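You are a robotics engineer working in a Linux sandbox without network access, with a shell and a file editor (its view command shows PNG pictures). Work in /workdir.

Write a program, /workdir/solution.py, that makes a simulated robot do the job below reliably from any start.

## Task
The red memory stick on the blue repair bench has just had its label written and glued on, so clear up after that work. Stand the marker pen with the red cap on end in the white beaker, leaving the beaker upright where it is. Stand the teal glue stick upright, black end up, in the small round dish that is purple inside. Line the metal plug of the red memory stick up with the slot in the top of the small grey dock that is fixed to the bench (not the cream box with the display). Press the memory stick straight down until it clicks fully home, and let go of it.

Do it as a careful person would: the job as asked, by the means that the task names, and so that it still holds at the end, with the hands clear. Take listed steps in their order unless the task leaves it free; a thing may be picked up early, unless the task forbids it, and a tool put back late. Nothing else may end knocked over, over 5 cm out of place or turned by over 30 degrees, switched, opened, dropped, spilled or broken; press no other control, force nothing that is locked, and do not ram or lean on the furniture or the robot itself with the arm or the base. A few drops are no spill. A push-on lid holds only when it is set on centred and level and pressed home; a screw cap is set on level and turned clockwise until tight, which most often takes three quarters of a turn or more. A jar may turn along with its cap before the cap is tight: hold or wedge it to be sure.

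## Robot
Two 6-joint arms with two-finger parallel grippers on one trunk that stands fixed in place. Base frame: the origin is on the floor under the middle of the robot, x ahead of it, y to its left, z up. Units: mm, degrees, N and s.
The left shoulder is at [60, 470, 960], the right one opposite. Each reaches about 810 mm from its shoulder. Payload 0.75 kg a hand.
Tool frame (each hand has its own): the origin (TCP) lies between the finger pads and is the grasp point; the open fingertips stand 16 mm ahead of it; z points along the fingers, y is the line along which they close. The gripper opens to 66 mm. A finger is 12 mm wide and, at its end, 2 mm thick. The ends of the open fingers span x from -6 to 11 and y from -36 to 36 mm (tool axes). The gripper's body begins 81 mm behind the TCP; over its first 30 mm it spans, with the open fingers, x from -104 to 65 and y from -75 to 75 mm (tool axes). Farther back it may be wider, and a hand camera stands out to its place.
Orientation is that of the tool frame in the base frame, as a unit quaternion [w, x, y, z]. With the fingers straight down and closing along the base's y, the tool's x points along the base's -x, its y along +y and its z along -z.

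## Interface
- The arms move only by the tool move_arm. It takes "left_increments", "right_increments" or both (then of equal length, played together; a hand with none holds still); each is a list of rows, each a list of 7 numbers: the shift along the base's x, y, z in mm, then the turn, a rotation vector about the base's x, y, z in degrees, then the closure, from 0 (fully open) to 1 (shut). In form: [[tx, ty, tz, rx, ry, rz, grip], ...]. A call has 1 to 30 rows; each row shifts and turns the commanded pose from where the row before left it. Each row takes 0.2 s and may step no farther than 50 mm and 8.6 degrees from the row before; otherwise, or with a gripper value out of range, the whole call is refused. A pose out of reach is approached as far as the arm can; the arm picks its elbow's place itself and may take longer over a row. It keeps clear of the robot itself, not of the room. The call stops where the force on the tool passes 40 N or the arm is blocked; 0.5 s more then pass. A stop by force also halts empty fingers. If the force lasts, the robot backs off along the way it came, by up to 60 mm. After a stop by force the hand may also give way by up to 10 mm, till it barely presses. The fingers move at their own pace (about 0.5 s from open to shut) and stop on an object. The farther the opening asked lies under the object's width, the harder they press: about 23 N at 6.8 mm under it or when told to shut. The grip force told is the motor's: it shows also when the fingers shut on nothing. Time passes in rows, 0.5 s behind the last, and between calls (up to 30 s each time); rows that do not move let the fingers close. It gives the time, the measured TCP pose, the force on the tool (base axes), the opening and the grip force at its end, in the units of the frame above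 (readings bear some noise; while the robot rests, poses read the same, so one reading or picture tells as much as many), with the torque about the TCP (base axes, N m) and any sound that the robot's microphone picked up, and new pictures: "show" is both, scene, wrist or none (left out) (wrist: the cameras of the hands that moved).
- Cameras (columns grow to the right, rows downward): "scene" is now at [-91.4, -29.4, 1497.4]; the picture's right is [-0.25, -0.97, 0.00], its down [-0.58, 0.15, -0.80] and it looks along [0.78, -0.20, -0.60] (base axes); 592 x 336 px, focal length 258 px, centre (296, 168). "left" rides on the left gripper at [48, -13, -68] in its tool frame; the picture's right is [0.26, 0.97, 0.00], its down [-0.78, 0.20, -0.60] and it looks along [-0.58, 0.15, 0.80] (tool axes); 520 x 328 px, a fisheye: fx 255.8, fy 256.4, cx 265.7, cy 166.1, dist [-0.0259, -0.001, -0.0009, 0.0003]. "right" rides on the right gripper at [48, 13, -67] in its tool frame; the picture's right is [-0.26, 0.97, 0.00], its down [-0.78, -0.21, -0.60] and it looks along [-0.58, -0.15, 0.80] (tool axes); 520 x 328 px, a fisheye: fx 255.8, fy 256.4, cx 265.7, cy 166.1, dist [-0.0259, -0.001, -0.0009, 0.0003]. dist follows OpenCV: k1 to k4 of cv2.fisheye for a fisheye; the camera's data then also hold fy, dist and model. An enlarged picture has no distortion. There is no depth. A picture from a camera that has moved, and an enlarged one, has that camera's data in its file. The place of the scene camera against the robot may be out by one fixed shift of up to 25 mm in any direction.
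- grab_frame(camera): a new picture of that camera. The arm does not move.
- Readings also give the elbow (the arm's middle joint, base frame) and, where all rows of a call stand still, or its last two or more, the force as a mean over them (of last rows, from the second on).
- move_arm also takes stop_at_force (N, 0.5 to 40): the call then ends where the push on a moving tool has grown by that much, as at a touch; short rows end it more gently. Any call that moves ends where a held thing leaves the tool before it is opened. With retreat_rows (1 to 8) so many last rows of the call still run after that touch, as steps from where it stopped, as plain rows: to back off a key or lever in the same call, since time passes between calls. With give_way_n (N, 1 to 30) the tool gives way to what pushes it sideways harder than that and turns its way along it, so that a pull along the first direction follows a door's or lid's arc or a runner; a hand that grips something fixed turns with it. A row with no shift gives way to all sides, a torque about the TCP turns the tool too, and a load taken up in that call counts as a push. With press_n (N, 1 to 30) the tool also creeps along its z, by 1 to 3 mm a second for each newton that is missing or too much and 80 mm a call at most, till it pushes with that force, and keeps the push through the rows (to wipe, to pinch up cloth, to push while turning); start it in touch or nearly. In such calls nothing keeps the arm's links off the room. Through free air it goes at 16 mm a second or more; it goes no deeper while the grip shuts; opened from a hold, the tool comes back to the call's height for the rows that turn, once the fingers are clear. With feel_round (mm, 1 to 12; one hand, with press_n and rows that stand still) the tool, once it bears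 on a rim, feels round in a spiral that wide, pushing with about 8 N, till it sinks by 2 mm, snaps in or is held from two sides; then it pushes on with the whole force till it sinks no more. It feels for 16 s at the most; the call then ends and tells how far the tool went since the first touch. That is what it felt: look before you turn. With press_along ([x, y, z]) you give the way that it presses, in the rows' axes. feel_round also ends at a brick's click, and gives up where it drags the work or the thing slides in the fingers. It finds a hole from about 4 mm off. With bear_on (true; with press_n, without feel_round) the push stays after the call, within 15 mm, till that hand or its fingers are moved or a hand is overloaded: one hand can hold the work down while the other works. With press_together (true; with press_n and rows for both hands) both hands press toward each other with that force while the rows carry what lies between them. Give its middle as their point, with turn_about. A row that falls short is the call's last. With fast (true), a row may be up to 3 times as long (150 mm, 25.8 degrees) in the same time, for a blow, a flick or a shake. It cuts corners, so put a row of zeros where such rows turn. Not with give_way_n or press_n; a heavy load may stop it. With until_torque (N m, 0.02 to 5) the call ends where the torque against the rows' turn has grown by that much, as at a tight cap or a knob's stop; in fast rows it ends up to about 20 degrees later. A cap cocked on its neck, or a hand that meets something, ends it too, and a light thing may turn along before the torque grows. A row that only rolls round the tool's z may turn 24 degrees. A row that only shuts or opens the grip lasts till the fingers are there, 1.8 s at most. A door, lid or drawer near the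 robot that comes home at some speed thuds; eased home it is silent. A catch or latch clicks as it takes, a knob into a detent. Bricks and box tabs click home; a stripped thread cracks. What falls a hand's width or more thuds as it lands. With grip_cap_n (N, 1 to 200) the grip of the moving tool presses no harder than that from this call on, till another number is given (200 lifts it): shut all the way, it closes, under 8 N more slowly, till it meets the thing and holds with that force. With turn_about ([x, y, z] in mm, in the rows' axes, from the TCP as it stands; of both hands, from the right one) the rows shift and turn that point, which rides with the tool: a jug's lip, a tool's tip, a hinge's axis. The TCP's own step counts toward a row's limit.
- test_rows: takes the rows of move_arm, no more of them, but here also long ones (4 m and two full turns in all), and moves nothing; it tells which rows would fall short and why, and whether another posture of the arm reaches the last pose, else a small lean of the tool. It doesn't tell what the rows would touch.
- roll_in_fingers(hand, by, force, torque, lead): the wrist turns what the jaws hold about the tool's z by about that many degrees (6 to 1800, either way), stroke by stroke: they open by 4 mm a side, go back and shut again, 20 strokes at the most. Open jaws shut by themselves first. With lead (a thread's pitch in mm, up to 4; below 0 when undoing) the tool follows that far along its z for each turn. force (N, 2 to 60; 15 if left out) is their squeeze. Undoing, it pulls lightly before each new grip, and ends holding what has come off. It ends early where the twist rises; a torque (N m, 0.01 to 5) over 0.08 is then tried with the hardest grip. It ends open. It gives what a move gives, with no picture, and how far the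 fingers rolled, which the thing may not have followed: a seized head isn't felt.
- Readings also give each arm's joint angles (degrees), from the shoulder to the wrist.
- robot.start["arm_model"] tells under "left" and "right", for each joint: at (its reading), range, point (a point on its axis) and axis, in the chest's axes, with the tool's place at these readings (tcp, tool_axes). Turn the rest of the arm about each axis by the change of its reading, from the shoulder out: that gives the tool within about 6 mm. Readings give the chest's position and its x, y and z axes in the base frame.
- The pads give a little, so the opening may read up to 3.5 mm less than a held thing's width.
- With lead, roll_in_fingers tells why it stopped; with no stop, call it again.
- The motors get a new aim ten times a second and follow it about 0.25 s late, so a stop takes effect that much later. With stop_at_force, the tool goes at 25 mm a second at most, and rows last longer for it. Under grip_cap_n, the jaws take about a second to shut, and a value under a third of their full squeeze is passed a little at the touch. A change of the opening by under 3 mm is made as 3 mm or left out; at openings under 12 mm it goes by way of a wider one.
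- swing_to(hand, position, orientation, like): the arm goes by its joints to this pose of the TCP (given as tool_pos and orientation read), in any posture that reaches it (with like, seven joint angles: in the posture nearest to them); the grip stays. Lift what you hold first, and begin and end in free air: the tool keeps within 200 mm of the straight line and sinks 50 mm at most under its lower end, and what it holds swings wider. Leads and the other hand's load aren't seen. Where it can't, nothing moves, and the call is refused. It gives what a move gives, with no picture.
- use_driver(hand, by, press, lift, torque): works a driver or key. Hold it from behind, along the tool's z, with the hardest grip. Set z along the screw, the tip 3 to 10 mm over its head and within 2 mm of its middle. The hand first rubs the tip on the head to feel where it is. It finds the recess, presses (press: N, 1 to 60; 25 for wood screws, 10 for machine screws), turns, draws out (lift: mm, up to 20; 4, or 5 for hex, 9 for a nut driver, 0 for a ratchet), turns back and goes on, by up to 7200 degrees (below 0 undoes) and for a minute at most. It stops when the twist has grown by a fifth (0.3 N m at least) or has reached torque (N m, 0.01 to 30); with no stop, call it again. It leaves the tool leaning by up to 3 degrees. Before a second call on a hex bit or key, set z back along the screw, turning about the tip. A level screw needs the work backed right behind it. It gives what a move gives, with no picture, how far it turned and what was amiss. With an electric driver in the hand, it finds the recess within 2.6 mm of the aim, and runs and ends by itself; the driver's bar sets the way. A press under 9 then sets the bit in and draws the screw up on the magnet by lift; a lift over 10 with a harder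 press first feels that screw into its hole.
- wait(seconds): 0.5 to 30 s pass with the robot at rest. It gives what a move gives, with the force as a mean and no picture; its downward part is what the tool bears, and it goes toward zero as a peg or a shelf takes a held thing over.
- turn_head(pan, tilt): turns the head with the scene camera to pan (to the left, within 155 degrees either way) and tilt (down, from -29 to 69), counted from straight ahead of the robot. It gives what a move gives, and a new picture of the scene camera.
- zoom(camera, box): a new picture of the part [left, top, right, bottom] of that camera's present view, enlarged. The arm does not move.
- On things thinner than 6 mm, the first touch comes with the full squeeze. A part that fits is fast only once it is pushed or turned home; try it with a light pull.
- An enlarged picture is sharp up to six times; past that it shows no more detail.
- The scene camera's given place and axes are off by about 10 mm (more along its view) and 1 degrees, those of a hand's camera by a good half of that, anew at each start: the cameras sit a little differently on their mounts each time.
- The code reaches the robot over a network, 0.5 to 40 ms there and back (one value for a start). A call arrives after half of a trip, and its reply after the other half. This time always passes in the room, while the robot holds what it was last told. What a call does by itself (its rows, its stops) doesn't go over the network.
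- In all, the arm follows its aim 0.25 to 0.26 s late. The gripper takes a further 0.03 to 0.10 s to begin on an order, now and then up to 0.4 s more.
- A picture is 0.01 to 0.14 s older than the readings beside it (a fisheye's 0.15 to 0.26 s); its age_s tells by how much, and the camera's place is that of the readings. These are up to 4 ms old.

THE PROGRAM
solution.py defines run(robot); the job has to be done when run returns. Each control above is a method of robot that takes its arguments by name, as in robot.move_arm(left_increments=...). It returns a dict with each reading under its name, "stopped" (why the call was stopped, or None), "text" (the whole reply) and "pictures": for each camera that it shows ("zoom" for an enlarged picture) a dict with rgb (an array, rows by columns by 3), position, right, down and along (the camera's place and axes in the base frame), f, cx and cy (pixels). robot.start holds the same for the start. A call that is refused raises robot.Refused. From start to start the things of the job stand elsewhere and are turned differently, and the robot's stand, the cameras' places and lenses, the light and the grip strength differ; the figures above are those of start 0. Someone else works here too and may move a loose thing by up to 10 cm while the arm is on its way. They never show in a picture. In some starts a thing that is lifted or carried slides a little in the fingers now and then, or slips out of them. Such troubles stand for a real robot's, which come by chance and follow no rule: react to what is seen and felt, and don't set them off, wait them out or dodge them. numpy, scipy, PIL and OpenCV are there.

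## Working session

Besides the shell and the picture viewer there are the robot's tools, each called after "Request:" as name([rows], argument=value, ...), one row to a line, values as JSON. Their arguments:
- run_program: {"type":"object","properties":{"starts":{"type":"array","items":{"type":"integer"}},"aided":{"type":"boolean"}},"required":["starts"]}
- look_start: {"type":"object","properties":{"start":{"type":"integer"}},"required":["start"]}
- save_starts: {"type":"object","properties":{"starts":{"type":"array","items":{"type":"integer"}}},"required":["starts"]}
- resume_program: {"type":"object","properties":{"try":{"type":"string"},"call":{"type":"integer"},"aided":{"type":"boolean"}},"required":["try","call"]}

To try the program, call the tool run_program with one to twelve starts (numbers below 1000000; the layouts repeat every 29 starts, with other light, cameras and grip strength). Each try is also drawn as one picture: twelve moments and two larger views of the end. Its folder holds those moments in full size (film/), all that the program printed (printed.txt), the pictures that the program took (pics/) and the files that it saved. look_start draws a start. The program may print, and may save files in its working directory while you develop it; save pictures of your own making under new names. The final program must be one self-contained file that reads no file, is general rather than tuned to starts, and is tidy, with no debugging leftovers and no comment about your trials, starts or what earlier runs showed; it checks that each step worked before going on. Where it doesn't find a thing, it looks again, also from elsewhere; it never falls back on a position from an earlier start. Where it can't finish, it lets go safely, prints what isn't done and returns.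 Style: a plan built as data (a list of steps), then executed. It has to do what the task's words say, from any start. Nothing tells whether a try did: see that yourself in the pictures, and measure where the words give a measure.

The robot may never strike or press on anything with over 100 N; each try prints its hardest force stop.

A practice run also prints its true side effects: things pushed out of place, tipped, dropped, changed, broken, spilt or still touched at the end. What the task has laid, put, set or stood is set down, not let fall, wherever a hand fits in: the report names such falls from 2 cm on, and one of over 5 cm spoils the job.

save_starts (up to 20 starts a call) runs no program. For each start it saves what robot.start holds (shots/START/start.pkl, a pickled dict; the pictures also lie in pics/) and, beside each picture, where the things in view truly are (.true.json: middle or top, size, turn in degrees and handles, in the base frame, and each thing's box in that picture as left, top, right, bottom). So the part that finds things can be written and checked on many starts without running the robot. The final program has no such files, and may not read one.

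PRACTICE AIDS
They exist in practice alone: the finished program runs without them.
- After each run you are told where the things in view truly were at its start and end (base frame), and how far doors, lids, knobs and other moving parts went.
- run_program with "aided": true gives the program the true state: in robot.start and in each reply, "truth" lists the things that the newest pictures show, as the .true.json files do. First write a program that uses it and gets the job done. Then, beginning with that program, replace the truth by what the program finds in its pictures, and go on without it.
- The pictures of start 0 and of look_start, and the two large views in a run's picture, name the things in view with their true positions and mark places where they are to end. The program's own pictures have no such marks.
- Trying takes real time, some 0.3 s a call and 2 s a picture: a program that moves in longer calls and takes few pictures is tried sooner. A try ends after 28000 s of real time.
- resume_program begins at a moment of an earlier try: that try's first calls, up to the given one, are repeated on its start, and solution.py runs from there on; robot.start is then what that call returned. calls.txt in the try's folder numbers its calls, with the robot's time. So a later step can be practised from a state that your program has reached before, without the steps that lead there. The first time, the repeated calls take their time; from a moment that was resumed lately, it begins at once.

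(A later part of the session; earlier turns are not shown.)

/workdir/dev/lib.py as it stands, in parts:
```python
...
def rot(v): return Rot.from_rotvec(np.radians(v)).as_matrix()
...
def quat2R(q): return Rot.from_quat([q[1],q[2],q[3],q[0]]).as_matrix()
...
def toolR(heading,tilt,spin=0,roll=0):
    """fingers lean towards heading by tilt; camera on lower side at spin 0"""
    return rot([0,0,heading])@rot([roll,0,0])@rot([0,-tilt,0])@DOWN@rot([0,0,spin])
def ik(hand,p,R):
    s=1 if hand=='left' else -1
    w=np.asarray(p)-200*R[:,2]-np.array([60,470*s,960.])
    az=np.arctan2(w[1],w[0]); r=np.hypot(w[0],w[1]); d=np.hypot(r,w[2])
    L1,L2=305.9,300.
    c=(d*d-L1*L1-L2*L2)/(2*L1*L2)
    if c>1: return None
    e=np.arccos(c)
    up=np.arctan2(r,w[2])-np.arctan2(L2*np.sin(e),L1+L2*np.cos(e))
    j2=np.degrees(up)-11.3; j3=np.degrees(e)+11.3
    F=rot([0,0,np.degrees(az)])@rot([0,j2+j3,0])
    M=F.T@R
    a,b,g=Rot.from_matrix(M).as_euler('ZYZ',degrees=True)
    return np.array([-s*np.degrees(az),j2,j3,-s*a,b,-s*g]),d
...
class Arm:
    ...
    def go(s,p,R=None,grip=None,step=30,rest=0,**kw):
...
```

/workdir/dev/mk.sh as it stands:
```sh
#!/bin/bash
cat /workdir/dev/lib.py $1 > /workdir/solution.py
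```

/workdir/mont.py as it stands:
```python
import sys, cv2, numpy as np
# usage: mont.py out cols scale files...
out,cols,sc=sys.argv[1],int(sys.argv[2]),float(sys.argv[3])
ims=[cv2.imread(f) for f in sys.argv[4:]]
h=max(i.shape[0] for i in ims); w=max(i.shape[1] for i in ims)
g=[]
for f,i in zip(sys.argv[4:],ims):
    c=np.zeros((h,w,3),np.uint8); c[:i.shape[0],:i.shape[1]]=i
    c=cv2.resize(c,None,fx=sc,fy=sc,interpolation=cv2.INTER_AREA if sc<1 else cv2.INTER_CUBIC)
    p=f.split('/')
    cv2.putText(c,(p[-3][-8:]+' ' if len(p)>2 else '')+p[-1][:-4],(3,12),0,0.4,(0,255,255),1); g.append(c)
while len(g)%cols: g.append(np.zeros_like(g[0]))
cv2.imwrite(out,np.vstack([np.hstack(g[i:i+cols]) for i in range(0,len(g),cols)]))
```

View /tmp/a.png

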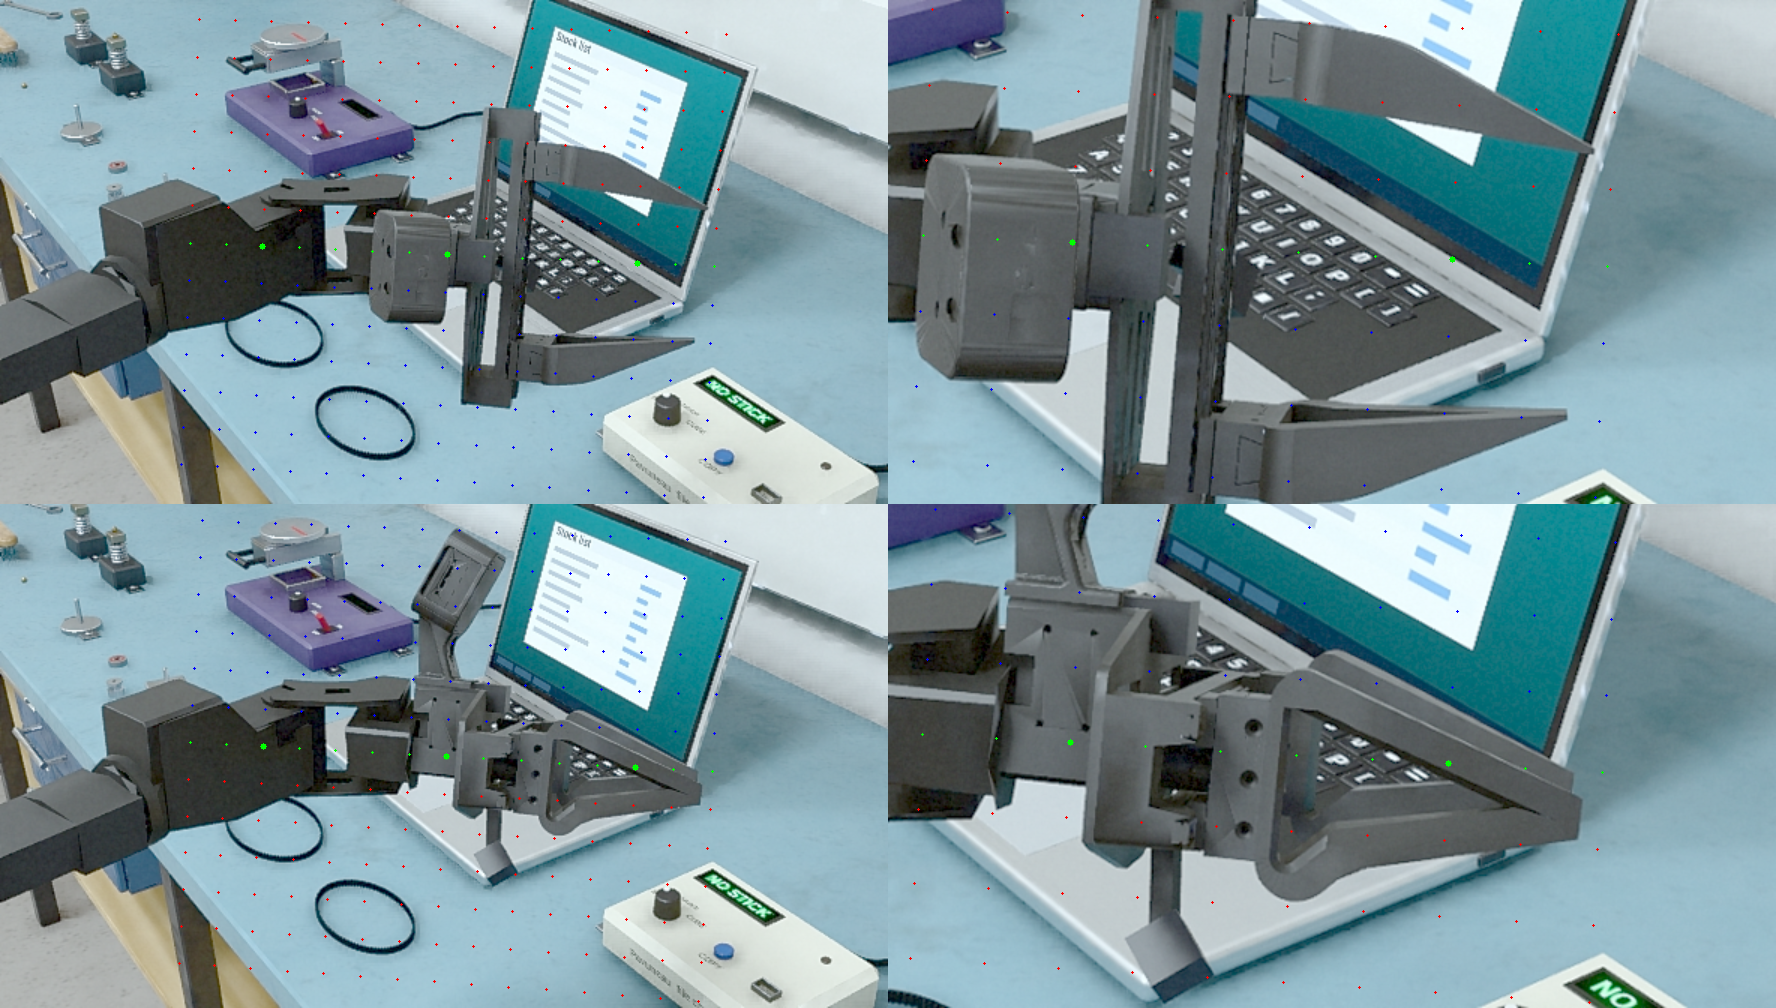

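```bash
cd /workdir; cat >> dev/lib.py <<'E'
def fk(hand,q):
    s=1 if hand=='left' else -1
    A=rot([0,0,-s*q[0]]); F=A@rot([0,q[1]+q[2],0])
    sh=np.array([60,470*s,960.]); el=sh+A@rot([0,q[1]+11.2,0])@[0,0,305.9]
    w=el+300*F[:,2]
    G=F@rot([0,0,-s*q[3]]); R=G@rot([0,q[4],0])@rot([0,0,-s*q[5]])
    p=w+200*R[:,2]
    ax=[np.array([0,0,-s]),A[:,1],A[:,1],-s*F[:,2],G[:,1],-s*R[:,2]]; pt=[sh,sh,el,w,w,w]
    J=np.array([[*np.cross(a,(p-o)/1000),*a] for a,o in zip(ax,pt)]).T
    return p,R,J
E
cat > dev/e4.py <<'E'
def run(robot):
    out=[]; rng=np.random.default_rng(int(robot.start['head pan, tilt'][1]*10))
    for hand in ('left','right'):
        A=Arm(robot,hand); s=1 if hand=='left' else -1; home=A.p.copy(),A.R.copy()
        A.go([330,330*s,1180],toolR(-35*s,20))
        for k in range(12):
            while True:
                az=rng.uniform(25,55); d=rng.uniform(480,700)
                p=np.array([60+d*np.cos(np.radians(az)),s*(470-d*np.sin(np.radians(az))),rng.uniform(1110,1160)])
                R=toolR(-s*az+rng.uniform(-40,40),rng.uniform(10,70),rng.uniform(-60,60))
                r=ik(hand,p,R)
                if r and r[1]<590 and 20<r[0][4]<115 and abs(r[0][3])<80: break
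            for j in range(4):
                q0=A.q.copy()
                if j==0: A.go(p,R,rest=2)
                else:
                    q=ik(hand,A.cp,A.cR)[0]; sg=rng.choice([-1,1],6) if j!=2 else -sg
                    pp,RR,_=fk(hand,q+sg*np.array([1.5,4,3,3,3,3])*(1 if j!=3 else .5))
                    A.go(pp,RR,rest=2)
                out.append(dict(hand=hand,cp=A.cp,cR=A.cR,p=A.p,R=A.R,q=A.q,q0=q0,F=A.F,T=np.array(A.last[hand+'_torque']),text=A.last['text']))
        A.go([330,330*s,1180],toolR(-35*s,20)); A.go(*home)
    pickle.dump(out,open('out.pkl','wb'))
E
dev/mk.sh dev/e4.py
python3 - <<'E'
import sys; sys.path.insert(0,'/workdir/dev')
from lib import *
for h in ('left','right'):
    q=np.array([20,10,70,30,50,-40.]); p,R,J=fk(h,q); print(ik(h,p,R))
import glob
ims=[pickle.load(open(f'/workdir/shots/{s}/start.pkl','rb'))['pictures']['left'] for s in range(8)]
for s,p in enumerate(ims):
    d=pickle.load(open(f'/workdir/shots/{s}/start.pkl','rb'));R=quat2R(d['left_orientation'])
    print(p['f'],p['fy'],p['cx'],p['cy'],p['dist'],np.round(R.T@(p['position']-d['left_tool_pos']),1),np.round(R.T@p['along'],3),np.round(R.T@p['right'],3))
cv2.imwrite('/tmp/a.png',np.vstack([np.hstack([p['rgb'][70:190,120:420,::-1] for p in ims[i:i+4]]) for i in (0,4)]))
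E
```

```text
(array([ 20. ,   9.9,  70.1,  30. ,  50. , -40. ]), np.float64(527.8763939601241))
(array([ 20. ,   9.9,  70.1,  30. ,  50. , -40. ]), np.float64(527.8763939601241))
255.8 256.4 265.7 166.1 [-0.0259 -0.001  -0.0009  0.0003] [ 48.5 -11.5 -68.1] [-0.576  0.152  0.803] [ 0.255  0.967 -0.   ]
255.8 256.4 265.7 166.1 [-0.0259 -0.001  -0.0009  0.0003] [ 48.3 -12.2 -67.9] [-0.575  0.155  0.803] [ 0.257  0.966 -0.003]
255.8 256.4 265.7 166.1 [-0.0259 -0.001  -0.0009  0.0003] [ 46.8 -12.6 -68. ] [-0.578  0.152  0.802] [0.256 0.967 0.001]
255.8 256.4 265.7 166.1 [-0.0259 -0.001  -0.0009  0.0003] [ 46.7 -13.6 -67.9] [-0.576  0.153  0.803] [ 0.256  0.967 -0.   ]
255.8 256.4 265.7 166.1 [-0.0259 -0.001  -0.0009  0.0003] [ 47.7 -11.4 -67.9] [-0.575  0.151  0.804] [0.255 0.967 0.001]
255.8 256.4 265.7 166.1 [-0.0259 -0.001  -0.0009  0.0003] [ 48.2 -11.8 -67.9] [-0.576  0.151  0.804] [0.254 0.967 0.   ]
255.8 256.4 265.7 166.1 [-0.0259 -0.001  -0.0009  0.0003] [ 47.2 -11.4 -68.1] [-0.577  0.153  0.803] [0.257 0.967 0.001]
255.8 256.4 265.7 166.1 [-0.0259 -0.001  -0.0009  0.0003] [ 47.9 -11.6 -67.5] [-0.577  0.155  0.802] [ 0.257  0.966 -0.001]
```

Request:
run_program(starts=[16,3,5], aided=true)

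```text
start 16: the program ran to its end; ended at 159 s after 102 calls; force stops 0; side effects: none; picture: runs/008_start16/film.png
truly, at the start (base frame, mm): marker pen middle [542.0, -122.0, 909.0], turned 95.0 degrees; rinsing beaker middle [661.0, -238.0, 960.0], turned 66.0 degrees; bed glue dauber middle [445.0, 98.0, 949.0], turned 94.0 degrees; glue dish middle [506.0, 18.0, 906.0], turned -171.0 degrees; memory stick dock middle [552.0, 127.0, 915.0], turned -135.0 degrees
truly, at the end (base frame, mm): marker pen middle [542.0, -122.0, 909.0], turned 95.0 degrees; rinsing beaker middle [661.0, -238.0, 960.0], turned 66.0 degrees; bed glue dauber middle [445.0, 98.0, 949.0], turned 94.0 degrees; glue dish middle [506.0, 18.0, 906.0], turned -171.0 degrees; memory stick dock middle [552.0, 127.0, 915.0], turned -135.0 degrees; memory stick middle [418.0, 50.0, 904.0], turned 135.0 degrees; writer copy button middle [653.0, 9.0, 944.0], slid to -0.0 (shut 0.0, open 3.0); writer file dial middle [697.0, 53.0, 950.0], turned to 0.0 degrees (shut 0.0, open 120.0); timing belt middle [707.0, 297.0, 903.0], turned -133.0 degrees
truly, parts that move: writer file dial turns from 0 (shut) to 120 (open) degrees: 0 at the start, 0 to 0 on the way, 0 at the end; writer copy button slides from 0 (shut) to 3 (open) mm: -0 at the start, -0 to -0 on the way, -0 at the end

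start 3: the program ran to its end; ended at 171 s after 102 calls; force stops 0; side effects: none; picture: runs/008_start3/film.png
truly, at the start (base frame, mm): marker pen middle [465.0, -57.0, 909.0], turned 126.0 degrees; rinsing beaker middle [609.0, -183.0, 960.0], turned -23.0 degrees; bed glue dauber middle [549.0, 185.0, 949.0], turned -42.0 degrees; glue dish middle [587.0, 69.0, 906.0], turned 37.0 degrees; memory stick dock middle [552.0, 127.0, 915.0], turned -135.0 degrees
truly, at the end (base frame, mm): marker pen middle [465.0, -57.0, 909.0], turned 126.0 degrees; rinsing beaker middle [609.0, -183.0, 960.0], turned -23.0 degrees; bed glue dauber middle [549.0, 185.0, 949.0], turned -42.0 degrees; glue dish middle [587.0, 69.0, 906.0], turned 37.0 degrees; memory stick dock middle [552.0, 127.0, 915.0], turned -135.0 degrees
truly, parts that move: writer file dial turns from 0 (shut) to 120 (open) degrees: 0 at the start, 0 to 0 on the way, 0 at the end

start 5: the program ran to its end; ended at 161 s after 102 calls; force stops 0; side effects: none; picture: runs/008_start5/film.png
truly, at the start (base frame, mm): marker pen middle [521.0, -43.0, 909.0], turned -36.0 degrees; rinsing beaker middle [680.0, -175.0, 960.0], turned 106.0 degrees; bed glue dauber middle [564.0, 216.0, 949.0], turned 39.0 degrees; glue dish middle [524.0, 76.0, 906.0], turned 136.0 degrees; memory stick dock middle [587.0, 163.0, 915.0], turned -135.0 degrees; first aid cabinet door middle [464.0, -606.0, 1530.0], turned to 0.0 degrees (shut 0.0, open 105.0)
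truly, at the end (base frame, mm): marker pen middle [521.0, -43.0, 909.0], turned -36.0 degrees; rinsing beaker middle [680.0, -175.0, 960.0], turned 106.0 degrees; bed glue dauber middle [564.0, 216.0, 949.0], turned 39.0 degrees; glue dish middle [524.0, 76.0, 906.0], turned 136.0 degrees; memory stick dock middle [587.0, 163.0, 915.0], turned -135.0 degrees; first aid cabinet door middle [464.0, -606.0, 1530.0], turned to 0.0 degrees (shut 0.0, open 105.0)
truly, parts that move: first aid cabinet door turns from 0 (shut) to 105 (open) degrees: 0 at the start, 0 to 0 on the way, 0 at the end; writer copy button slides from 0 (shut) to 3 (open) mm: -0 at the start, -0 to -0 on the way, -0 at the end; writer file dial turns from 0 (shut) to 120 (open) degrees: 0 at the start, 0 to 0 on the way, 0 at the end
```

View /tmp/a.png

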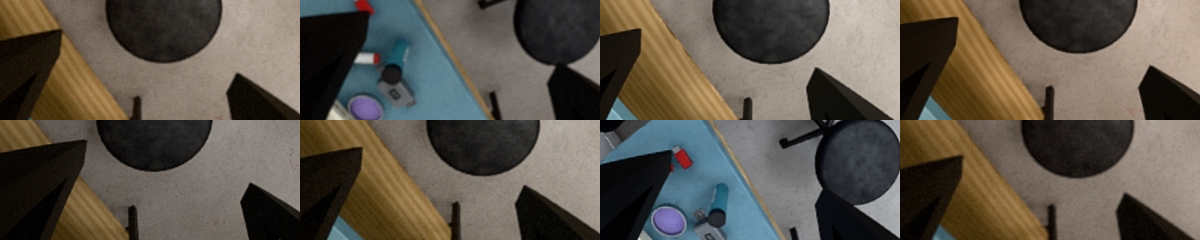

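```bash
cd /workdir; sed -i 's/j2=np.degrees(up)-11.3; j3=np.degrees(e)+11.3/j2=np.degrees(up)-11.2; j3=np.degrees(e)+11.2/' dev/lib.py; cat > /tmp/f.py <<'E'
import sys; sys.path.insert(0,'/workdir/dev')
from lib import *
import matplotlib; matplotlib.use('Agg'); import matplotlib.pyplot as plt
fig,ax=plt.subplots(3,6,figsize=(18,9))
for s,mk in zip((16,3,5),'ox+'):
  o=pickle.load(open(f'runs/008_start{s}/out.pkl','rb'))
  for hand,col in (('left','r'),('right','b')):
    E=[];TT=[];D=[];Q=[];G=[]
    for e in o:
        if e['hand']!=hand: continue
        c=ik(hand,e['cp'],e['cR'])
        if c is None or 'out of reach' in e['text']: continue
        qc=c[0]; q=ik(hand,e['p'],e['R'])[0]; p,R,J=fk(hand,q)
        E.append(q-qc);TT.append(J.T@np.r_[e['F'],e['T']]);D.append((e['q']-e['q0'])[[0,1,3,4,5,6]]);Q.append(q)
        G.append(J[2]*1000)
    E,TT,D,Q,G=map(np.array,(E,TT,D,Q,G))
    print(s,hand,len(E))
    for j in range(6):
        up=D[:,j]>.6;dn=D[:,j]<-.6
        k=np.polyfit(E[:,j],TT[:,j],1)
        print('  j',j,'up %.2f±%.2f dn %.2f±%.2f'%(E[up,j].mean(),E[up,j].std(),E[dn,j].mean(),E[dn,j].std()),'tau up %.2f±%.2f dn %.2f±%.2f'%(TT[up,j].mean(),TT[up,j].std(),TT[dn,j].mean(),TT[dn,j].std()),'K/deg %.2f'%k[0])
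        ax[0,j].plot(E[:,j],TT[:,j],col+mk,ms=4); m=up|dn
        ax[1,j].plot(G[m,j] if j else Q[m,j],E[m,j],col+mk,ms=4)
        ax[2,j].plot(np.clip(D[:,j],-15,15),E[:,j],col+mk,ms=4)
plt.tight_layout();plt.savefig('/tmp/a.png',dpi=80)
E
python3 /tmp/f.py
```

```text
Traceback (most recent call last):
  File "/tmp/f.py", line 3, in <module>
    import matplotlib; matplotlib.use('Agg'); import matplotlib.pyplot as plt
    ^^^^^^^^^^^^^^^^^
ModuleNotFoundError: No module named 'matplotlib'
```

View /tmp/a.png

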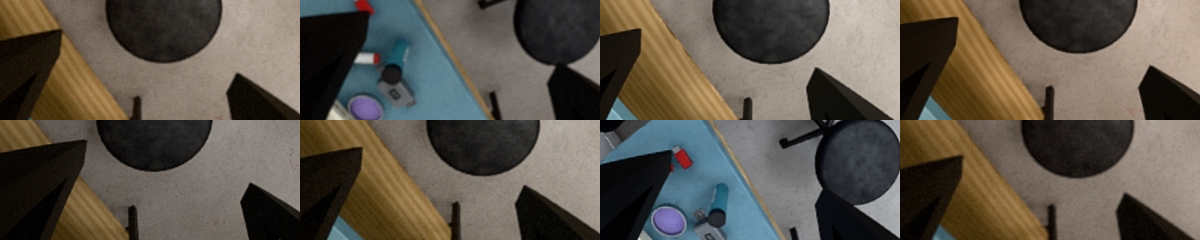

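```bash
cd /workdir; cat > dev/plt.py <<'E'
import cv2, numpy as np
class Fig:
    def __init__(s,r,c,w=260,h=220): s.r,s.c,s.w,s.h=r,c,w,h; s.d={}
    def add(s,i,j,x,y,col): s.d.setdefault((i,j),[]).append((np.array(x),np.array(y),col))
    def save(s,f):
        im=np.full((s.r*s.h,s.c*s.w,3),255,np.uint8)
        for (i,j),L in s.d.items():
            X=np.concatenate([l[0] for l in L]);Y=np.concatenate([l[1] for l in L])
            x0,x1,y0,y1=X.min(),X.max(),Y.min(),Y.max()
            f2=lambda x,y:(int(j*s.w+10+(x-x0)/(x1-x0+1e-9)*(s.w-20)),int(i*s.h+s.h-20-(y-y0)/(y1-y0+1e-9)*(s.h-35)))
            if x0<0<x1: cv2.line(im,f2(0,y0),f2(0,y1),(200,200,200))
            if y0<0<y1: cv2.line(im,f2(x0,0),f2(x1,0),(200,200,200))
            for x,y,c in L:
                for a,b in zip(x,y): cv2.circle(im,f2(a,b),2,c,-1)
            cv2.putText(im,'x %.1f..%.1f y %.2f..%.2f'%(x0,x1,y0,y1),(j*s.w+5,i*s.h+s.h-4),0,.4,(0,0,0))
        cv2.imwrite(f,im)
E
python3 - <<'E'
t=open('/tmp/f.py').read()
t=t.replace("import matplotlib; matplotlib.use('Agg'); import matplotlib.pyplot as plt","from plt import Fig").replace("fig,ax=plt.subplots(3,6,figsize=(18,9))","fig=Fig(3,6)")
t=t.replace("zip((16,3,5),'ox+')","zip((16,3,5),(0,120,220))").replace("(('left','r'),('right','b'))","(('left',(0,mk,255)),('right',(255,mk,0)))")
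import re
t=re.sub(r"ax\[(\d),j\]\.plot\((.*),col\+mk,ms=4\)",r"fig.add(\1,j,\2,col)",t)
t=t.replace("plt.tight_layout();plt.savefig('/tmp/a.png',dpi=80)","fig.save('/tmp/a.png')")
open('/tmp/f.py','w').write(t)
E
python3 /tmp/f.py
```

```text
16 left 47
  j 0 up -0.57±2.47 dn -0.21±2.44 tau up -0.26±1.53 dn 0.21±1.52 K/deg 0.02
  j 1 up -0.14±0.31 dn 1.66±1.35 tau up 0.77±1.95 dn 1.32±2.03 K/deg 0.18
  j 2 up 1.34±3.55 dn 1.80±3.20 tau up -3.02±3.19 dn 4.28±2.04 K/deg -0.01
  j 3 up 7.54±39.91 dn 20.08±60.51 tau up -0.17±0.47 dn 0.25±0.55 K/deg 0.00
  j 4 up -3.98±11.60 dn -2.44±10.69 tau up -0.46±3.19 dn 1.04±3.27 K/deg 0.01
  j 5 up -22.19±74.26 dn -11.65±56.85 tau up -0.01±0.07 dn 0.02±0.06 K/deg -0.00
16 right 48
  j 0 up 0.06±0.19 dn 0.28±0.17 tau up -0.33±1.13 dn 0.32±1.14 K/deg 1.09
  j 1 up -0.12±0.26 dn 1.85±0.48 tau up -0.25±1.94 dn 1.23±2.25 K/deg 0.67
  j 2 up 0.40±0.34 dn 1.28±0.45 tau up -2.74±2.36 dn 3.80±2.53 K/deg 4.10
  j 3 up -0.23±0.63 dn -0.14±0.54 tau up -0.06±0.41 dn 0.06±0.36 K/deg -0.05
  j 4 up -0.45±0.46 dn -0.09±0.41 tau up 0.52±2.66 dn -0.31±3.07 K/deg -0.88
  j 5 up 0.20±0.66 dn 0.33±0.64 tau up -0.04±0.07 dn 0.02±0.07 K/deg 0.02
3 left 48
  j 0 up -0.02±0.20 dn 0.25±0.20 tau up -0.50±1.59 dn 0.33±1.14 K/deg 1.13
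  j 1 up 0.02±0.22 dn 2.09±0.64 tau up -0.09±2.42 dn 2.10±2.23 K/deg 1.03
  j 2 up 0.31±0.34 dn 0.85±0.29 tau up -2.26±3.38 dn 3.97±1.88 K/deg 6.80
  j 3 up 0.04±0.80 dn -0.06±0.88 tau up 0.09±0.40 dn -0.01±0.43 K/deg -0.05
  j 4 up -0.33±0.33 dn -0.09±0.38 tau up -0.08±3.44 dn 0.71±2.67 K/deg 1.37
  j 5 up 0.01±0.80 dn 0.12±0.88 tau up -0.01±0.05 dn 0.00±0.06 K/deg 0.02
3 right 48
  j 0 up -0.04±0.20 dn 0.17±0.18 tau up -0.43±1.74 dn 0.31±1.93 K/deg 0.50
  j 1 up -0.08±0.28 dn 1.83±0.59 tau up 0.45±2.06 dn 0.88±1.73 K/deg 0.17
  j 2 up 0.33±0.41 dn 1.06±0.42 tau up -2.78±2.63 dn 4.49±1.58 K/deg 5.29
  j 3 up -0.17±0.54 dn 0.07±0.59 tau up -0.26±0.48 dn 0.27±0.35 K/deg 0.06
  j 4 up -0.33±0.36 dn 0.21±0.47 tau up 0.57±3.22 dn 0.04±3.39 K/deg -0.46
  j 5 up 0.00±0.57 dn 0.11±0.47 tau up -0.01±0.07 dn 0.02±0.07 K/deg 0.03
5 left 48
  j 0 up -0.11±0.19 dn 0.10±0.18 tau up -0.19±0.95 dn 0.08±0.90 K/deg 0.79
  j 1 up -0.13±0.35 dn 2.10±0.53 tau up 0.54±2.93 dn 1.14±2.87 K/deg 0.33
  j 2 up -0.12±0.52 dn 0.82±0.64 tau up -4.29±1.97 dn 5.01±1.72 K/deg 4.13
  j 3 up 0.04±0.74 dn 0.18±0.70 tau up -0.11±0.35 dn 0.10±0.27 K/deg 0.07
  j 4 up -0.24±0.39 dn 0.21±0.40 tau up 0.91±3.56 dn -1.42±3.17 K/deg -2.46
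  j 5 up -0.03±0.81 dn 0.13±0.55 tau up -0.04±0.05 dn 0.03±0.05 K/deg 0.03
5 right 48
  j 0 up 0.01±0.13 dn 0.26±0.16 tau up -0.79±1.36 dn 1.00±1.07 K/deg 3.36
  j 1 up 0.09±0.23 dn 1.96±0.81 tau up 0.16±2.32 dn 1.12±2.15 K/deg 0.55
  j 2 up -0.13±0.54 dn 0.33±0.57 tau up -2.44±2.76 dn 3.30±2.60 K/deg 3.44
  j 3 up -0.27±0.38 dn -0.19±0.33 tau up -0.18±0.36 dn -0.03±0.40 K/deg -0.15
  j 4 up -0.21±0.38 dn 0.23±0.38 tau up 0.08±3.40 dn -0.42±2.90 K/deg -0.29
  j 5 up -0.03±0.31 dn 0.27±0.24 tau up -0.01±0.05 dn 0.02±0.05 K/deg 0.02
```

View /tmp/a.png

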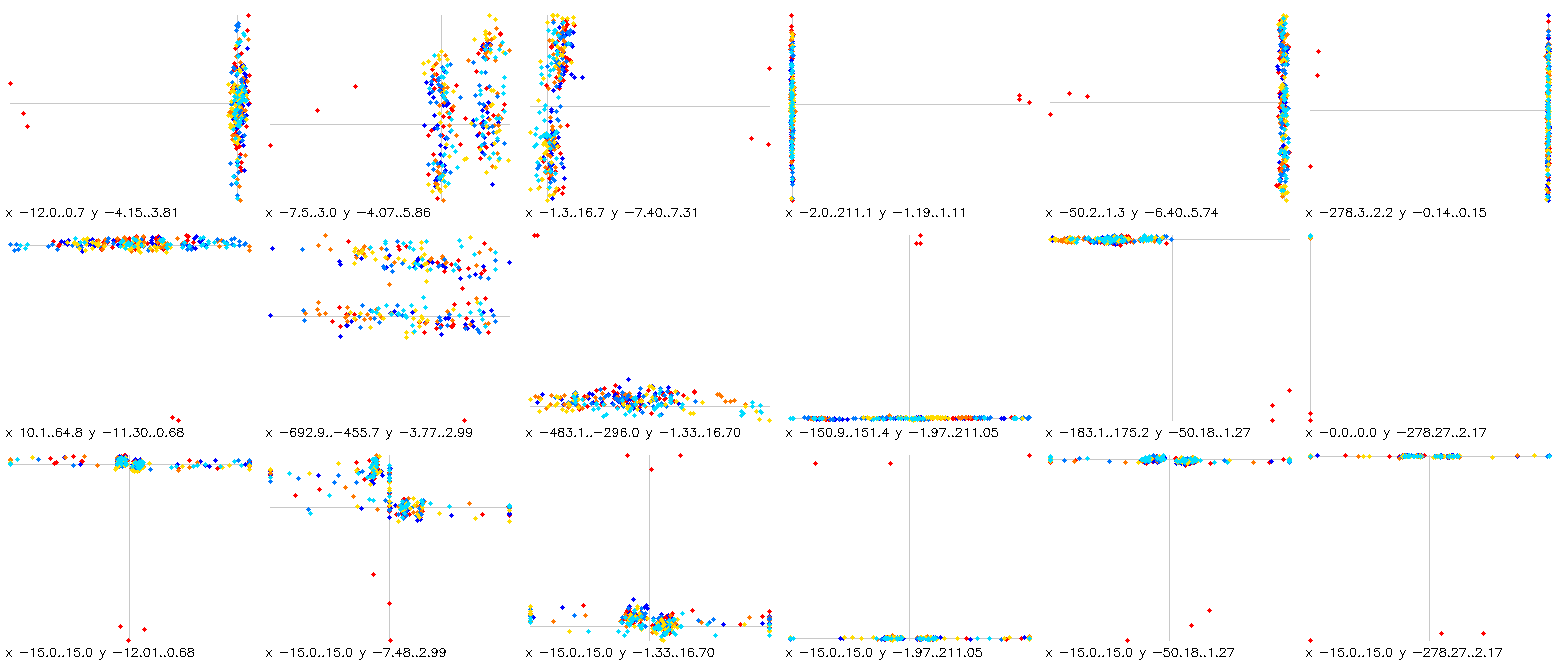

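```bash
cd /workdir; mkdir -p src; cat > src/a_geom.py <<'E'
import itertools

import cv2
import numpy as np
from scipy.optimize import least_squares
from scipy.spatial import ConvexHull
from scipy.spatial.transform import Rotation

# ---------------------------------------------------------------- geometry

UP = np.array([0.0, 0.0, 1.0])


def unit(v):
    v = np.asarray(v, float)
    return v / (np.linalg.norm(v, axis=-1, keepdims=True) + 1e-12)


def rot(x=0.0, y=0.0, z=0.0):
    """Rotation matrix of a rotation vector in degrees."""
    return cv2.Rodrigues(np.radians([x, y, z]))[0]


def rotvec(R):
    return np.degrees(Rotation.from_matrix(R).as_rotvec())


def pose(p=(0, 0, 0), R=None):
    T = np.eye(4)
    T[:3, 3] = p
    if R is not None:
        T[:3, :3] = R
    return T


def inv(T):
    return pose(-T[:3, :3].T @ T[:3, 3], T[:3, :3].T)


def carry(T, points):
    return np.asarray(points, float) @ T[:3, :3].T + T[:3, 3]


def shifted(T, by):
    return pose(by) @ T


def raised(T, height):
    return shifted(T, UP * height)


def angle(a, b):
    return np.degrees(np.arccos(np.clip(unit(a) @ unit(b), -1, 1)))


def heading(v):
    return np.degrees(np.arctan2(v[1], v[0]))


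def turn_onto(a, b):
    """The smallest rotation that takes direction a to direction b."""
    return rot(*(unit(np.cross(a, b)) * angle(a, b)))


def between(A, B, s):
    turn = rotvec(B[:3, :3] @ A[:3, :3].T)
    return pose(A[:3, 3] + s * (B[:3, 3] - A[:3, 3]), rot(*(s * turn)) @ A[:3, :3])


def leaning(towards, tilt, spin=0.0):
    """Tool axes with the fingers leaning from straight down towards a heading."""
    return rot(z=towards) @ rot(y=180.0 - tilt) @ rot(z=spin)


E
cat > src/b_arm.py <<'E'
# -------------------------------------------------------------------- arms

SIDE = {"left": 1, "right": -1}
UPPER_ARM, FOREARM, HAND_LENGTH, ARM_OFFSET = 305.9, 300.0, 200.0, 11.2
JOINT_LOW = np.array([-120.0, -95.0, 24.0, -165.0, 9.0, -168.0])
JOINT_HIGH = np.array([120.0, 66.0, 165.0, 165.0, 121.0, 168.0])
PLAY = np.array([0.2, 1.8, 0.6, 0.1, 0.35, 0.1])   # dead band of each joint's friction
FULL_OPENING = 66.0


class Trouble(Exception):
    """A step did not work out; it may be tried again."""


def shoulder(hand):
    return np.array([60.0, 470.0 * SIDE[hand], 960.0])


def elbow(hand, q):
    link = rot(z=-SIDE[hand] * q[0]) @ rot(y=q[1] + ARM_OFFSET)
    return shoulder(hand) + UPPER_ARM * link[:, 2]


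def forward(hand, q):
    s = SIDE[hand]
    fore = rot(z=-s * q[0]) @ rot(y=q[1] + q[2])
    R = fore @ rot(z=-s * q[3]) @ rot(y=q[4]) @ rot(z=-s * q[5])
    return pose(elbow(hand, q) + FOREARM * fore[:, 2] + HAND_LENGTH * R[:, 2], R)


def inverse(hand, T):
    """Joint angles for a tool pose, elbow up; the arm is straight where it is too far."""
    s = SIDE[hand]
    w = T[:3, 3] - HAND_LENGTH * T[:3, 2] - shoulder(hand)
    cosine = (w @ w - UPPER_ARM ** 2 - FOREARM ** 2) / (2 * UPPER_ARM * FOREARM)
    bend = np.arccos(np.clip(cosine, -1, 1))
    lift = np.degrees(np.arctan2(np.hypot(w[0], w[1]), w[2])
                      - np.arctan2(FOREARM * np.sin(bend), UPPER_ARM + FOREARM * np.cos(bend)))
    bend = np.degrees(bend)
    M = (rot(z=heading(w)) @ rot(y=lift + bend)).T @ T[:3, :3]
    return np.array([-s * heading(w), lift - ARM_OFFSET, bend + ARM_OFFSET, -s * heading(M[:, 2]),
                     angle(M[:, 2], UP), -s * heading((-M[2, 0], M[2, 1]))])


def joint_room(q):
    """Degrees left to the nearest end of a joint's useful range."""
    return min((q - JOINT_LOW).min(), (JOINT_HIGH - q).min())


class Arm:
    """One arm, with the friction of its joints taken up in the commands."""

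    def __init__(self, robot, name):
        self.robot, self.name = robot, name
        self.read(robot.start)
        self.home = self.q.copy()
        self.grip = 1.0 - self.opening / FULL_OPENING
        self.anchor()

    def anchor(self):
        self.command = self.q.copy()
        self.lag = -PLAY / 2

    def read(self, reply):
        w, x, y, z = reply[self.name + "_orientation"]
        self.reply = reply
        self.pose = pose(reply[self.name + "_tool_pos"], Rotation.from_quat([x, y, z, w]).as_matrix())
        self.q = inverse(self.name, self.pose)
        self.opening = reply[self.name + "_opening"]
        self.force = np.array(reply[self.name + "_force"])

    def send(self, commands, **options):
        """Plays joint commands, one to a row, cut up where a row would be too long."""
        rows, last = [], forward(self.name, self.command)
        for q in commands:
            T = forward(self.name, q)
            step = np.r_[T[:3, 3] - last[:3, 3], rotvec(T[:3, :3] @ last[:3, :3].T)]
            n = 1 + int(max(np.linalg.norm(step[:3]) / 48, np.linalg.norm(step[3:]) / 8.4))
            rows += [[*map(float, step / n), float(np.clip(self.grip, 0, 1))]] * n
            last = T
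        self.command = np.array(commands[-1])
        for i in range(0, len(rows), 30):
            self.read(self.robot.move_arm(**{self.name + "_increments": rows[i:i + 30]}, **options))
            if self.reply["stopped"]:
                self.anchor()
                raise Trouble(f"the {self.name} arm was stopped: {self.reply['stopped']}")

    def follow(self, path, rest=1, free=True):
        """Moves through joint postures. In free air it learns how far the joints lag."""
        before, at, command, commands = self.q, self.q, self.command, []
        for q in path:
            ahead, back = q - self.lag, q - self.lag - PLAY
            command = np.where(q - at > 0.02, ahead, np.where(q - at < -0.02, back, np.clip(command, back, ahead)))
            commands.append(command)
            before, at = at, q
        start = self.q
        self.send(commands + commands[-1:] * rest)
        if free:
            lag = self.q - self.command
            moved = np.abs(self.q - start) > 0.06
            self.lag = np.clip(self.lag, lag - PLAY, lag)
            self.lag = np.where(moved & (command == ahead), lag, np.where(moved & (command == back), lag - PLAY, self.lag))

    def line(self, T, step=12.0, free=True):
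        """Moves the tool straight to a pose."""
        n = 1 + int(max(np.linalg.norm(T[:3, 3] - self.pose[:3, 3]) / step, gap(self.pose, T)[1] / 4))
        self.follow([inverse(self.name, between(self.pose, T, i / n)) for i in range(1, n + 1)], free=free)

    def settle(self, T, within=1.5, tries=5):
        for _ in range(tries):
            if gap(self.pose, T)[0] < within:
                break
            self.line(T)

    def sweep(self, postures):
        """Moves by the joints through the postures given."""
        path, at = [], self.q
        for q in postures:
            n = 1 + int(np.abs((q - at) / [3.5, 3.5, 4.5, 7, 6, 7]).max())
            path += [at + (q - at) * i / n for i in range(1, n + 1)]
            at = q
        self.follow(path)

    def set_opening(self, opening, **options):
        self.grip = 1.0 - opening / FULL_OPENING
        self.send([self.command] * 3, **options)


def gap(A, B):
    """Distance and angle between two poses."""
    return np.linalg.norm(A[:3, 3] - B[:3, 3]), np.linalg.norm(rotvec(A[:3, :3] @ B[:3, :3].T))


E
cat > dev/mk.sh <<'E'
#!/bin/bash
cat /workdir/src/*.py "$@" > /workdir/solution.py
E
cat > dev/e5.py <<'E'
import pickle
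def proj(p,X):
    d=np.atleast_2d(X)-p['position']
    c=np.stack([d@p['right'],d@p['down'],d@p['along']],1)
    if p.get('model')=='fisheye':
        r=np.hypot(c[:,0],c[:,1]); th=np.arctan2(r,c[:,2]); k=p['dist']
        td=th*(1+k[0]*th**2+k[1]*th**4+k[2]*th**6+k[3]*th**8)
        return np.stack([p['cx']+p['f']*td*c[:,0]/r,p['cy']+p['fy']*td*c[:,1]/r],1)
    return np.stack([p['cx']+p['f']*c[:,0]/c[:,2],p['cy']+p['f']*c[:,1]/c[:,2]],1)
def run(robot):
    log=open('log.txt','w'); out=[]
    def P(*a): print(*a,file=log,flush=True)
    L=Arm(robot,'left'); Rr=Arm(robot,'right')
    T={t['name']:np.array(t['centre']) for t in robot.start['truth']}
    dock=T['memory stick dock']; T['memory stick']=dock+[-134,-77,-11]
    def snap(tag,A,cam,box=None):
        r=robot.zoom(camera=cam,box=box) if box else robot.grab_frame(camera=cam)
        p=list(r['pictures'].values())[0]
        out.append(dict(tag=tag,cam=cam,pic=p,pose=A.pose,q=A.q,open=A.opening,truth=r.get('truth')))
        return p
    def zoomat(tag,A,cam,X,w,base):
        u=proj(base,X)[0]; h=w*(.567 if cam=='scene' else 1)
        return snap(tag,A,cam,[int(u[0]-w),int(u[1]-h),int(u[0]+w),int(u[1]+h)])
    s=robot.start['pictures']['scene']
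    for n in T:
        if 'cabinet' not in n: zoomat(n,L,'scene',T[n],45,s)
    def view(A,n,size,hd,tilt,spin,dist):
        R=leaning(hd,tilt,spin)
        d=R@unit([-.75,.17*SIDE[A.name],.62]); p=T[n]-d*dist-R@[48,-13*SIDE[A.name],-68]
        G=pose(p,R); q=inverse(A.name,G)
        if joint_room(q)<0: P('skip',n,hd,tilt,q); return
        A.sweep([q]); P(n,np.round(p),np.round(q),np.round(A.pose[:3,3]-p,1),np.round(A.lag,2))
        for i in range(3): A.line(G); P('   ',np.round(A.pose[:3,3]-p,1),round(gap(A.pose,G)[1],2),np.round(A.lag,2))
        b=snap('wide '+n,A,A.name); zoomat(n,A,A.name,T[n],256*size/dist+12,b)
    L.sweep([inverse('left',pose([380,300,1150],leaning(-35,20)))])
    L.set_opening(66)
    view(L,'memory stick dock',55,-45,0,0,190)
    view(L,'memory stick dock',55,-45,20,0,190)
    view(L,'memory stick dock',55,-45,-20,0,200)
    view(L,'memory stick dock',55,-45,15,50,190)
    view(L,'memory stick dock',55,-45,15,-60,190)
    view(L,'bed glue dauber',55,-45,20,0,220)
    view(L,'glue dish',45,-45,15,0,220)
    view(L,'memory stick',25,-45,0,0,150)
    view(L,'memory stick',25,-45,15,90,150)
    view(L,'memory stick',25,-45,15,-90,170)
    view(L,'memory stick',25,-45,20,0,150)
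    L.sweep([inverse('left',pose([380,300,1150],leaning(-35,20))),L.home])
    Rr.sweep([inverse('right',pose([380,-300,1180],leaning(35,20)))])
    view(Rr,'marker pen',75,45,20,0,200)
    view(Rr,'marker pen',75,45,20,70,200)
    view(Rr,'marker pen',75,45,20,-70,200)
    view(Rr,'rinsing beaker',80,25,20,0,250)
    view(Rr,'rinsing beaker',80,25,35,0,280)
    pickle.dump(out,open('out.pkl','wb'))
E
dev/mk.sh dev/e5.py
```

```text
(no output)
```

Request:
run_program(starts=[17], aided=true)

```text
start 17: the program crashed; ended at 75 s after 76 calls; force stops 0; side effects: none; picture: runs/009_start17/film.png
truly, at the start (base frame, mm): marker pen middle [482.0, -35.0, 909.0], turned -47.0 degrees; rinsing beaker middle [665.0, -215.0, 960.0], turned 136.0 degrees; bed glue dauber middle [576.0, 95.0, 949.0], turned -154.0 degrees; glue dish middle [511.0, 26.0, 906.0], turned -136.0 degrees; memory stick dock middle [552.0, 127.0, 915.0], turned -135.0 degrees
truly, at the end (base frame, mm): marker pen middle [482.0, -35.0, 909.0], turned -47.0 degrees; rinsing beaker middle [665.0, -215.0, 960.0], turned 136.0 degrees; bed glue dauber middle [576.0, 95.0, 949.0], turned -154.0 degrees; glue dish middle [511.0, 26.0, 906.0], turned -136.0 degrees; memory stick dock middle [552.0, 127.0, 915.0], turned -135.0 degrees; memory stick middle [418.0, 50.0, 904.0], turned 135.0 degrees; writer copy button middle [653.0, 9.0, 944.0], slid to -0.0 (shut 0.0, open 3.0); writer file dial middle [697.0, 53.0, 950.0], turned to 0.0 degrees (shut 0.0, open 120.0); memory stick writer cord middle [806.0, -240.0, 932.0]
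truly, parts that move: writer file dial turns from 0 (shut) to 120 (open) degrees: 0 at the start, 0 to 0 on the way, 0 at the end; writer copy button slides from 0 (shut) to 3 (open) mm: -0 at the start, -0 to -0 on the way, -0 at the end; laptop power button slides from 0 (shut) to 2 (open) mm: -0 at the start, -0 to -0 on the way, -0 at the end; first aid cabinet door turns from 0 (shut) to 105 (open) degrees: 0 at the start, 0 to 0 on the way, 0 at the end
Traceback (most recent call last):
  File "solution.py", line 257, in run
    view(Rr,'marker pen',75,45,20,0,200)
    ~~~~^^^^^^^^^^^^^^^^^^^^^^^^^^^^^^^^
  File "solution.py", line 241, in view
    b=snap('wide '+n,A,A.name); zoomat(n,A,A.name,T[n],256*size/dist+12,b)
                                ~~~~~~^^^^^^^^^^^^^^^^^^^^^^^^^^^^^^^^^^^^
  File "solution.py", line 230, in zoomat
    return snap(tag,A,cam,[int(u[0]-w),int(u[1]-h),int(u[0]+w),int(u[1]+h)])
  File "solution.py", line 224, in snap
    r=robot.zoom(camera=cam,box=box) if box else robot.grab_frame(camera=cam)
      ~~~~~~~~~~^^^^^^^^^^^^^^^^^^^^
Refused: 339 is not a number from 0 to 328
```

```bash
cd /workdir; D=$(ls -d runs/* | tail -1); cat $D/log.txt;  python3 mont.py /tmp/a.png 5 0.6 $(ls $D/pics/*zoom.png)
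```

```text
memory stick dock [470. 181. 966.] [ 35.  30.  64.   0.  86. -10.] [-0.4  0.3 -1.5] [-0.11 -0.38  0.7   0.03 -0.72  0.14]
    [ 0.2 -0.5 -0.4] 0.27 [-0.17 -0.22  0.49  0.28 -0.62  0.13]
    [-0.  -0.3 -0.3] 0.12 [-0.15 -0.08  0.3   0.31 -0.46  0.13]
    [0.7 0.4 0. ] 0.29 [-0.14  0.05  0.09  0.08 -0.31 -0.02]
memory stick dock [462. 189. 930.] [ 33.  17.  95.   5.  49. -15.] [-0.8 -0.3 -0. ] [ 0.01  0.06  0.02 -0.15 -0.08  0.16]
    [-0.7 -0.3  0.3] 0.18 [ 0.12  0.06  0.16 -0.24 -0.16  0.15]
    [0.8 0.2 1. ] 0.47 [-0.05 -0.08  0.27  0.12 -0.46 -0.02]
    [ 0.4 -0.2  0.7] 0.27 [-0.12 -0.15  0.31  0.36 -0.63 -0.28]
skip memory stick dock -45 -20 [ 36.77808203  57.18976716  11.2         -3.73637274 131.36025985
 -10.20319852]
memory stick dock [533. 232. 945.] [ 25.  27.  76.   6.  64. -72.] [-2.  -0.5 -1.7] [-0.11 -0.03  0.37  0.72 -0.24 -0.36]
    [0.8 1.1 0. ] 0.18 [-0.11  0.13  0.07  0.76  0.09 -0.49]
    [ 0.9  1.7 -2.5] 0.06 [-0.31  0.28  0.3   0.77 -0.24 -0.72]
    [-0.5  0.7 -1.5] 0.28 [-0.3   0.34  0.44  0.7  -0.21 -0.65]
memory stick dock [455.  92. 956.] [44. 29. 69.  0. 67. 58.] [ 0.9 -0.7  3.3] [ 0.15  0.11  0.28 -0.67 -0.35  0.37]
    [-0.7 -0.7  2. ] 0.46 [ 0.33 -0.07  0.22 -0.89 -0.26  1.04]
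    [0.3 0.6 0.7] 0.24 [ 0.15 -0.15  0.22 -0.59 -0.2   0.73]
    [ 0.8  1.2 -3.8] 0.44 [ 0.04  0.21  0.22 -0.7  -0.19  0.72]
bed glue dauber [462. 173. 974.] [ 35.  16.  87.   4.  57. -12.] [ 0.5 -1.5  1.2] [-0.2   0.14  0.24  0.34 -0.58 -0.01]
    [ 0.9 -0.4  0.9] 0.51 [-0.26  0.12  0.18  0.46 -0.78 -0.54]
    [-1.1  0.3 -1.2] 0.41 [-0.15  0.12  0.31  0.24 -0.64 -0.09]
    [-0.8  0.6 -0.5] 0.2 [-0.08 -0.    0.58  0.02 -0.72  0.16]
glue dish [399. 103. 943.] [48. 20. 86. -1. 59.  3.] [-0.6  0.8  2.5] [-0.13 -0.52  0.94  0.14 -0.91  0.11]
    [-0.7 -0.2 -0.5] 0.17 [-0.02 -0.63  1.24  0.04 -1.24  0.2 ]
    [-0.4 -0.6  0. ] 0.13 [ 0.12 -0.58  1.16 -0.13 -1.2   0.35]
    [0.8 0.4 1.4] 0.19 [-0.02 -0.51  0.74  0.02 -0.69  0.08]
memory stick [362.  88. 930.] [52. 28. 74. -0. 77.  7.] [ 0.1  0.3 -0.8] [ 0.05 -0.67  1.17 -0.25 -1.2   0.29]
    [-0.6 -0.3 -0.3] 0.27 [ 0.12 -0.49  0.94 -0.24 -0.9   0.44]
    [ 0.6 -0.4 -0.2] 0.33 [-0.03 -0.26  0.61  0.08 -0.7   0.29]
    [ 1.  -0.  -0.2] 0.12 [-0.15 -0.04  0.29  0.14 -0.5   0.13]
memory stick [451. 110. 926.] [ 42.  27.  78.   1.  60. -93.] [-0.5 -0.7 -2.4] [-0.26  0.63 -0.49  0.74  0.42 -0.29]
    [-0.4  0.9 -1.4] 0.38 [-0.4   0.64 -0.24  1.03  0.33 -0.85]
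    [ 0.2  0.9 -0.3] 0.22 [-0.47  0.64 -0.14  0.98  0.31 -0.69]
    [-0.2  0.8 -0. ] 0.21 [-0.5   0.63 -0.13  0.9   0.49 -0.77]
memory stick [365. -11. 946.] [ 59.  35.  61.  -4.  69. 105.] [-0.4 -1.6  4.2] [ 0.2   0.52 -0.63 -0.87  0.81  0.66]
    [ 0.2 -1.3  1.3] 0.36 [ 0.32  0.53 -0.83 -1.1   0.71  0.79]
    [-0.6  0.6 -1.1] 0.54 [ 0.19  0.64 -0.89 -0.64  1.    0.61]
    [ 0.2  0.7 -2.9] 0.21 [ 0.1   0.74 -0.54 -0.54  0.74  0.47]
memory stick [359.  91. 906.] [53. 17. 99. -4. 44. 10.] [-0.8 -2.3  6.2] [ 0.19 -0.3   0.17 -0.08 -0.61  0.43]
    [-0.7 -1.9  6.2] 1.09 [ 0.32 -1.1   0.34  0.17 -1.03  0.57]
    [-0.6 -1.9  6.2] 1.01 [ 0.41 -1.84  0.41  0.54 -1.3   0.6 ]
    [-0.4 -2.2  6.5] 0.74 [ 0.7  -2.41  0.08  0.25 -1.04  0.71]
marker pen [ 384. -103.  928.] [49. 17. 96. -2. 48.  5.] [-0.  -0.4 -1.5] [-0.01 -0.17  0.4  -0.24 -0.59 -0.12]
    [-0.9 -0.  -0. ] 0.31 [-0.01 -0.14  0.3  -0.12 -0.24 -0.25]
    [ 0.7  1.1 -0.2] 0.47 [ 0.03 -0.08  0.34 -0.2  -0.69  0.15]
    [-0.6 -0.6 -0.3] 0.23 [ 0.04 -0.12  0.43 -0.19 -0.56  0.3 ]
```

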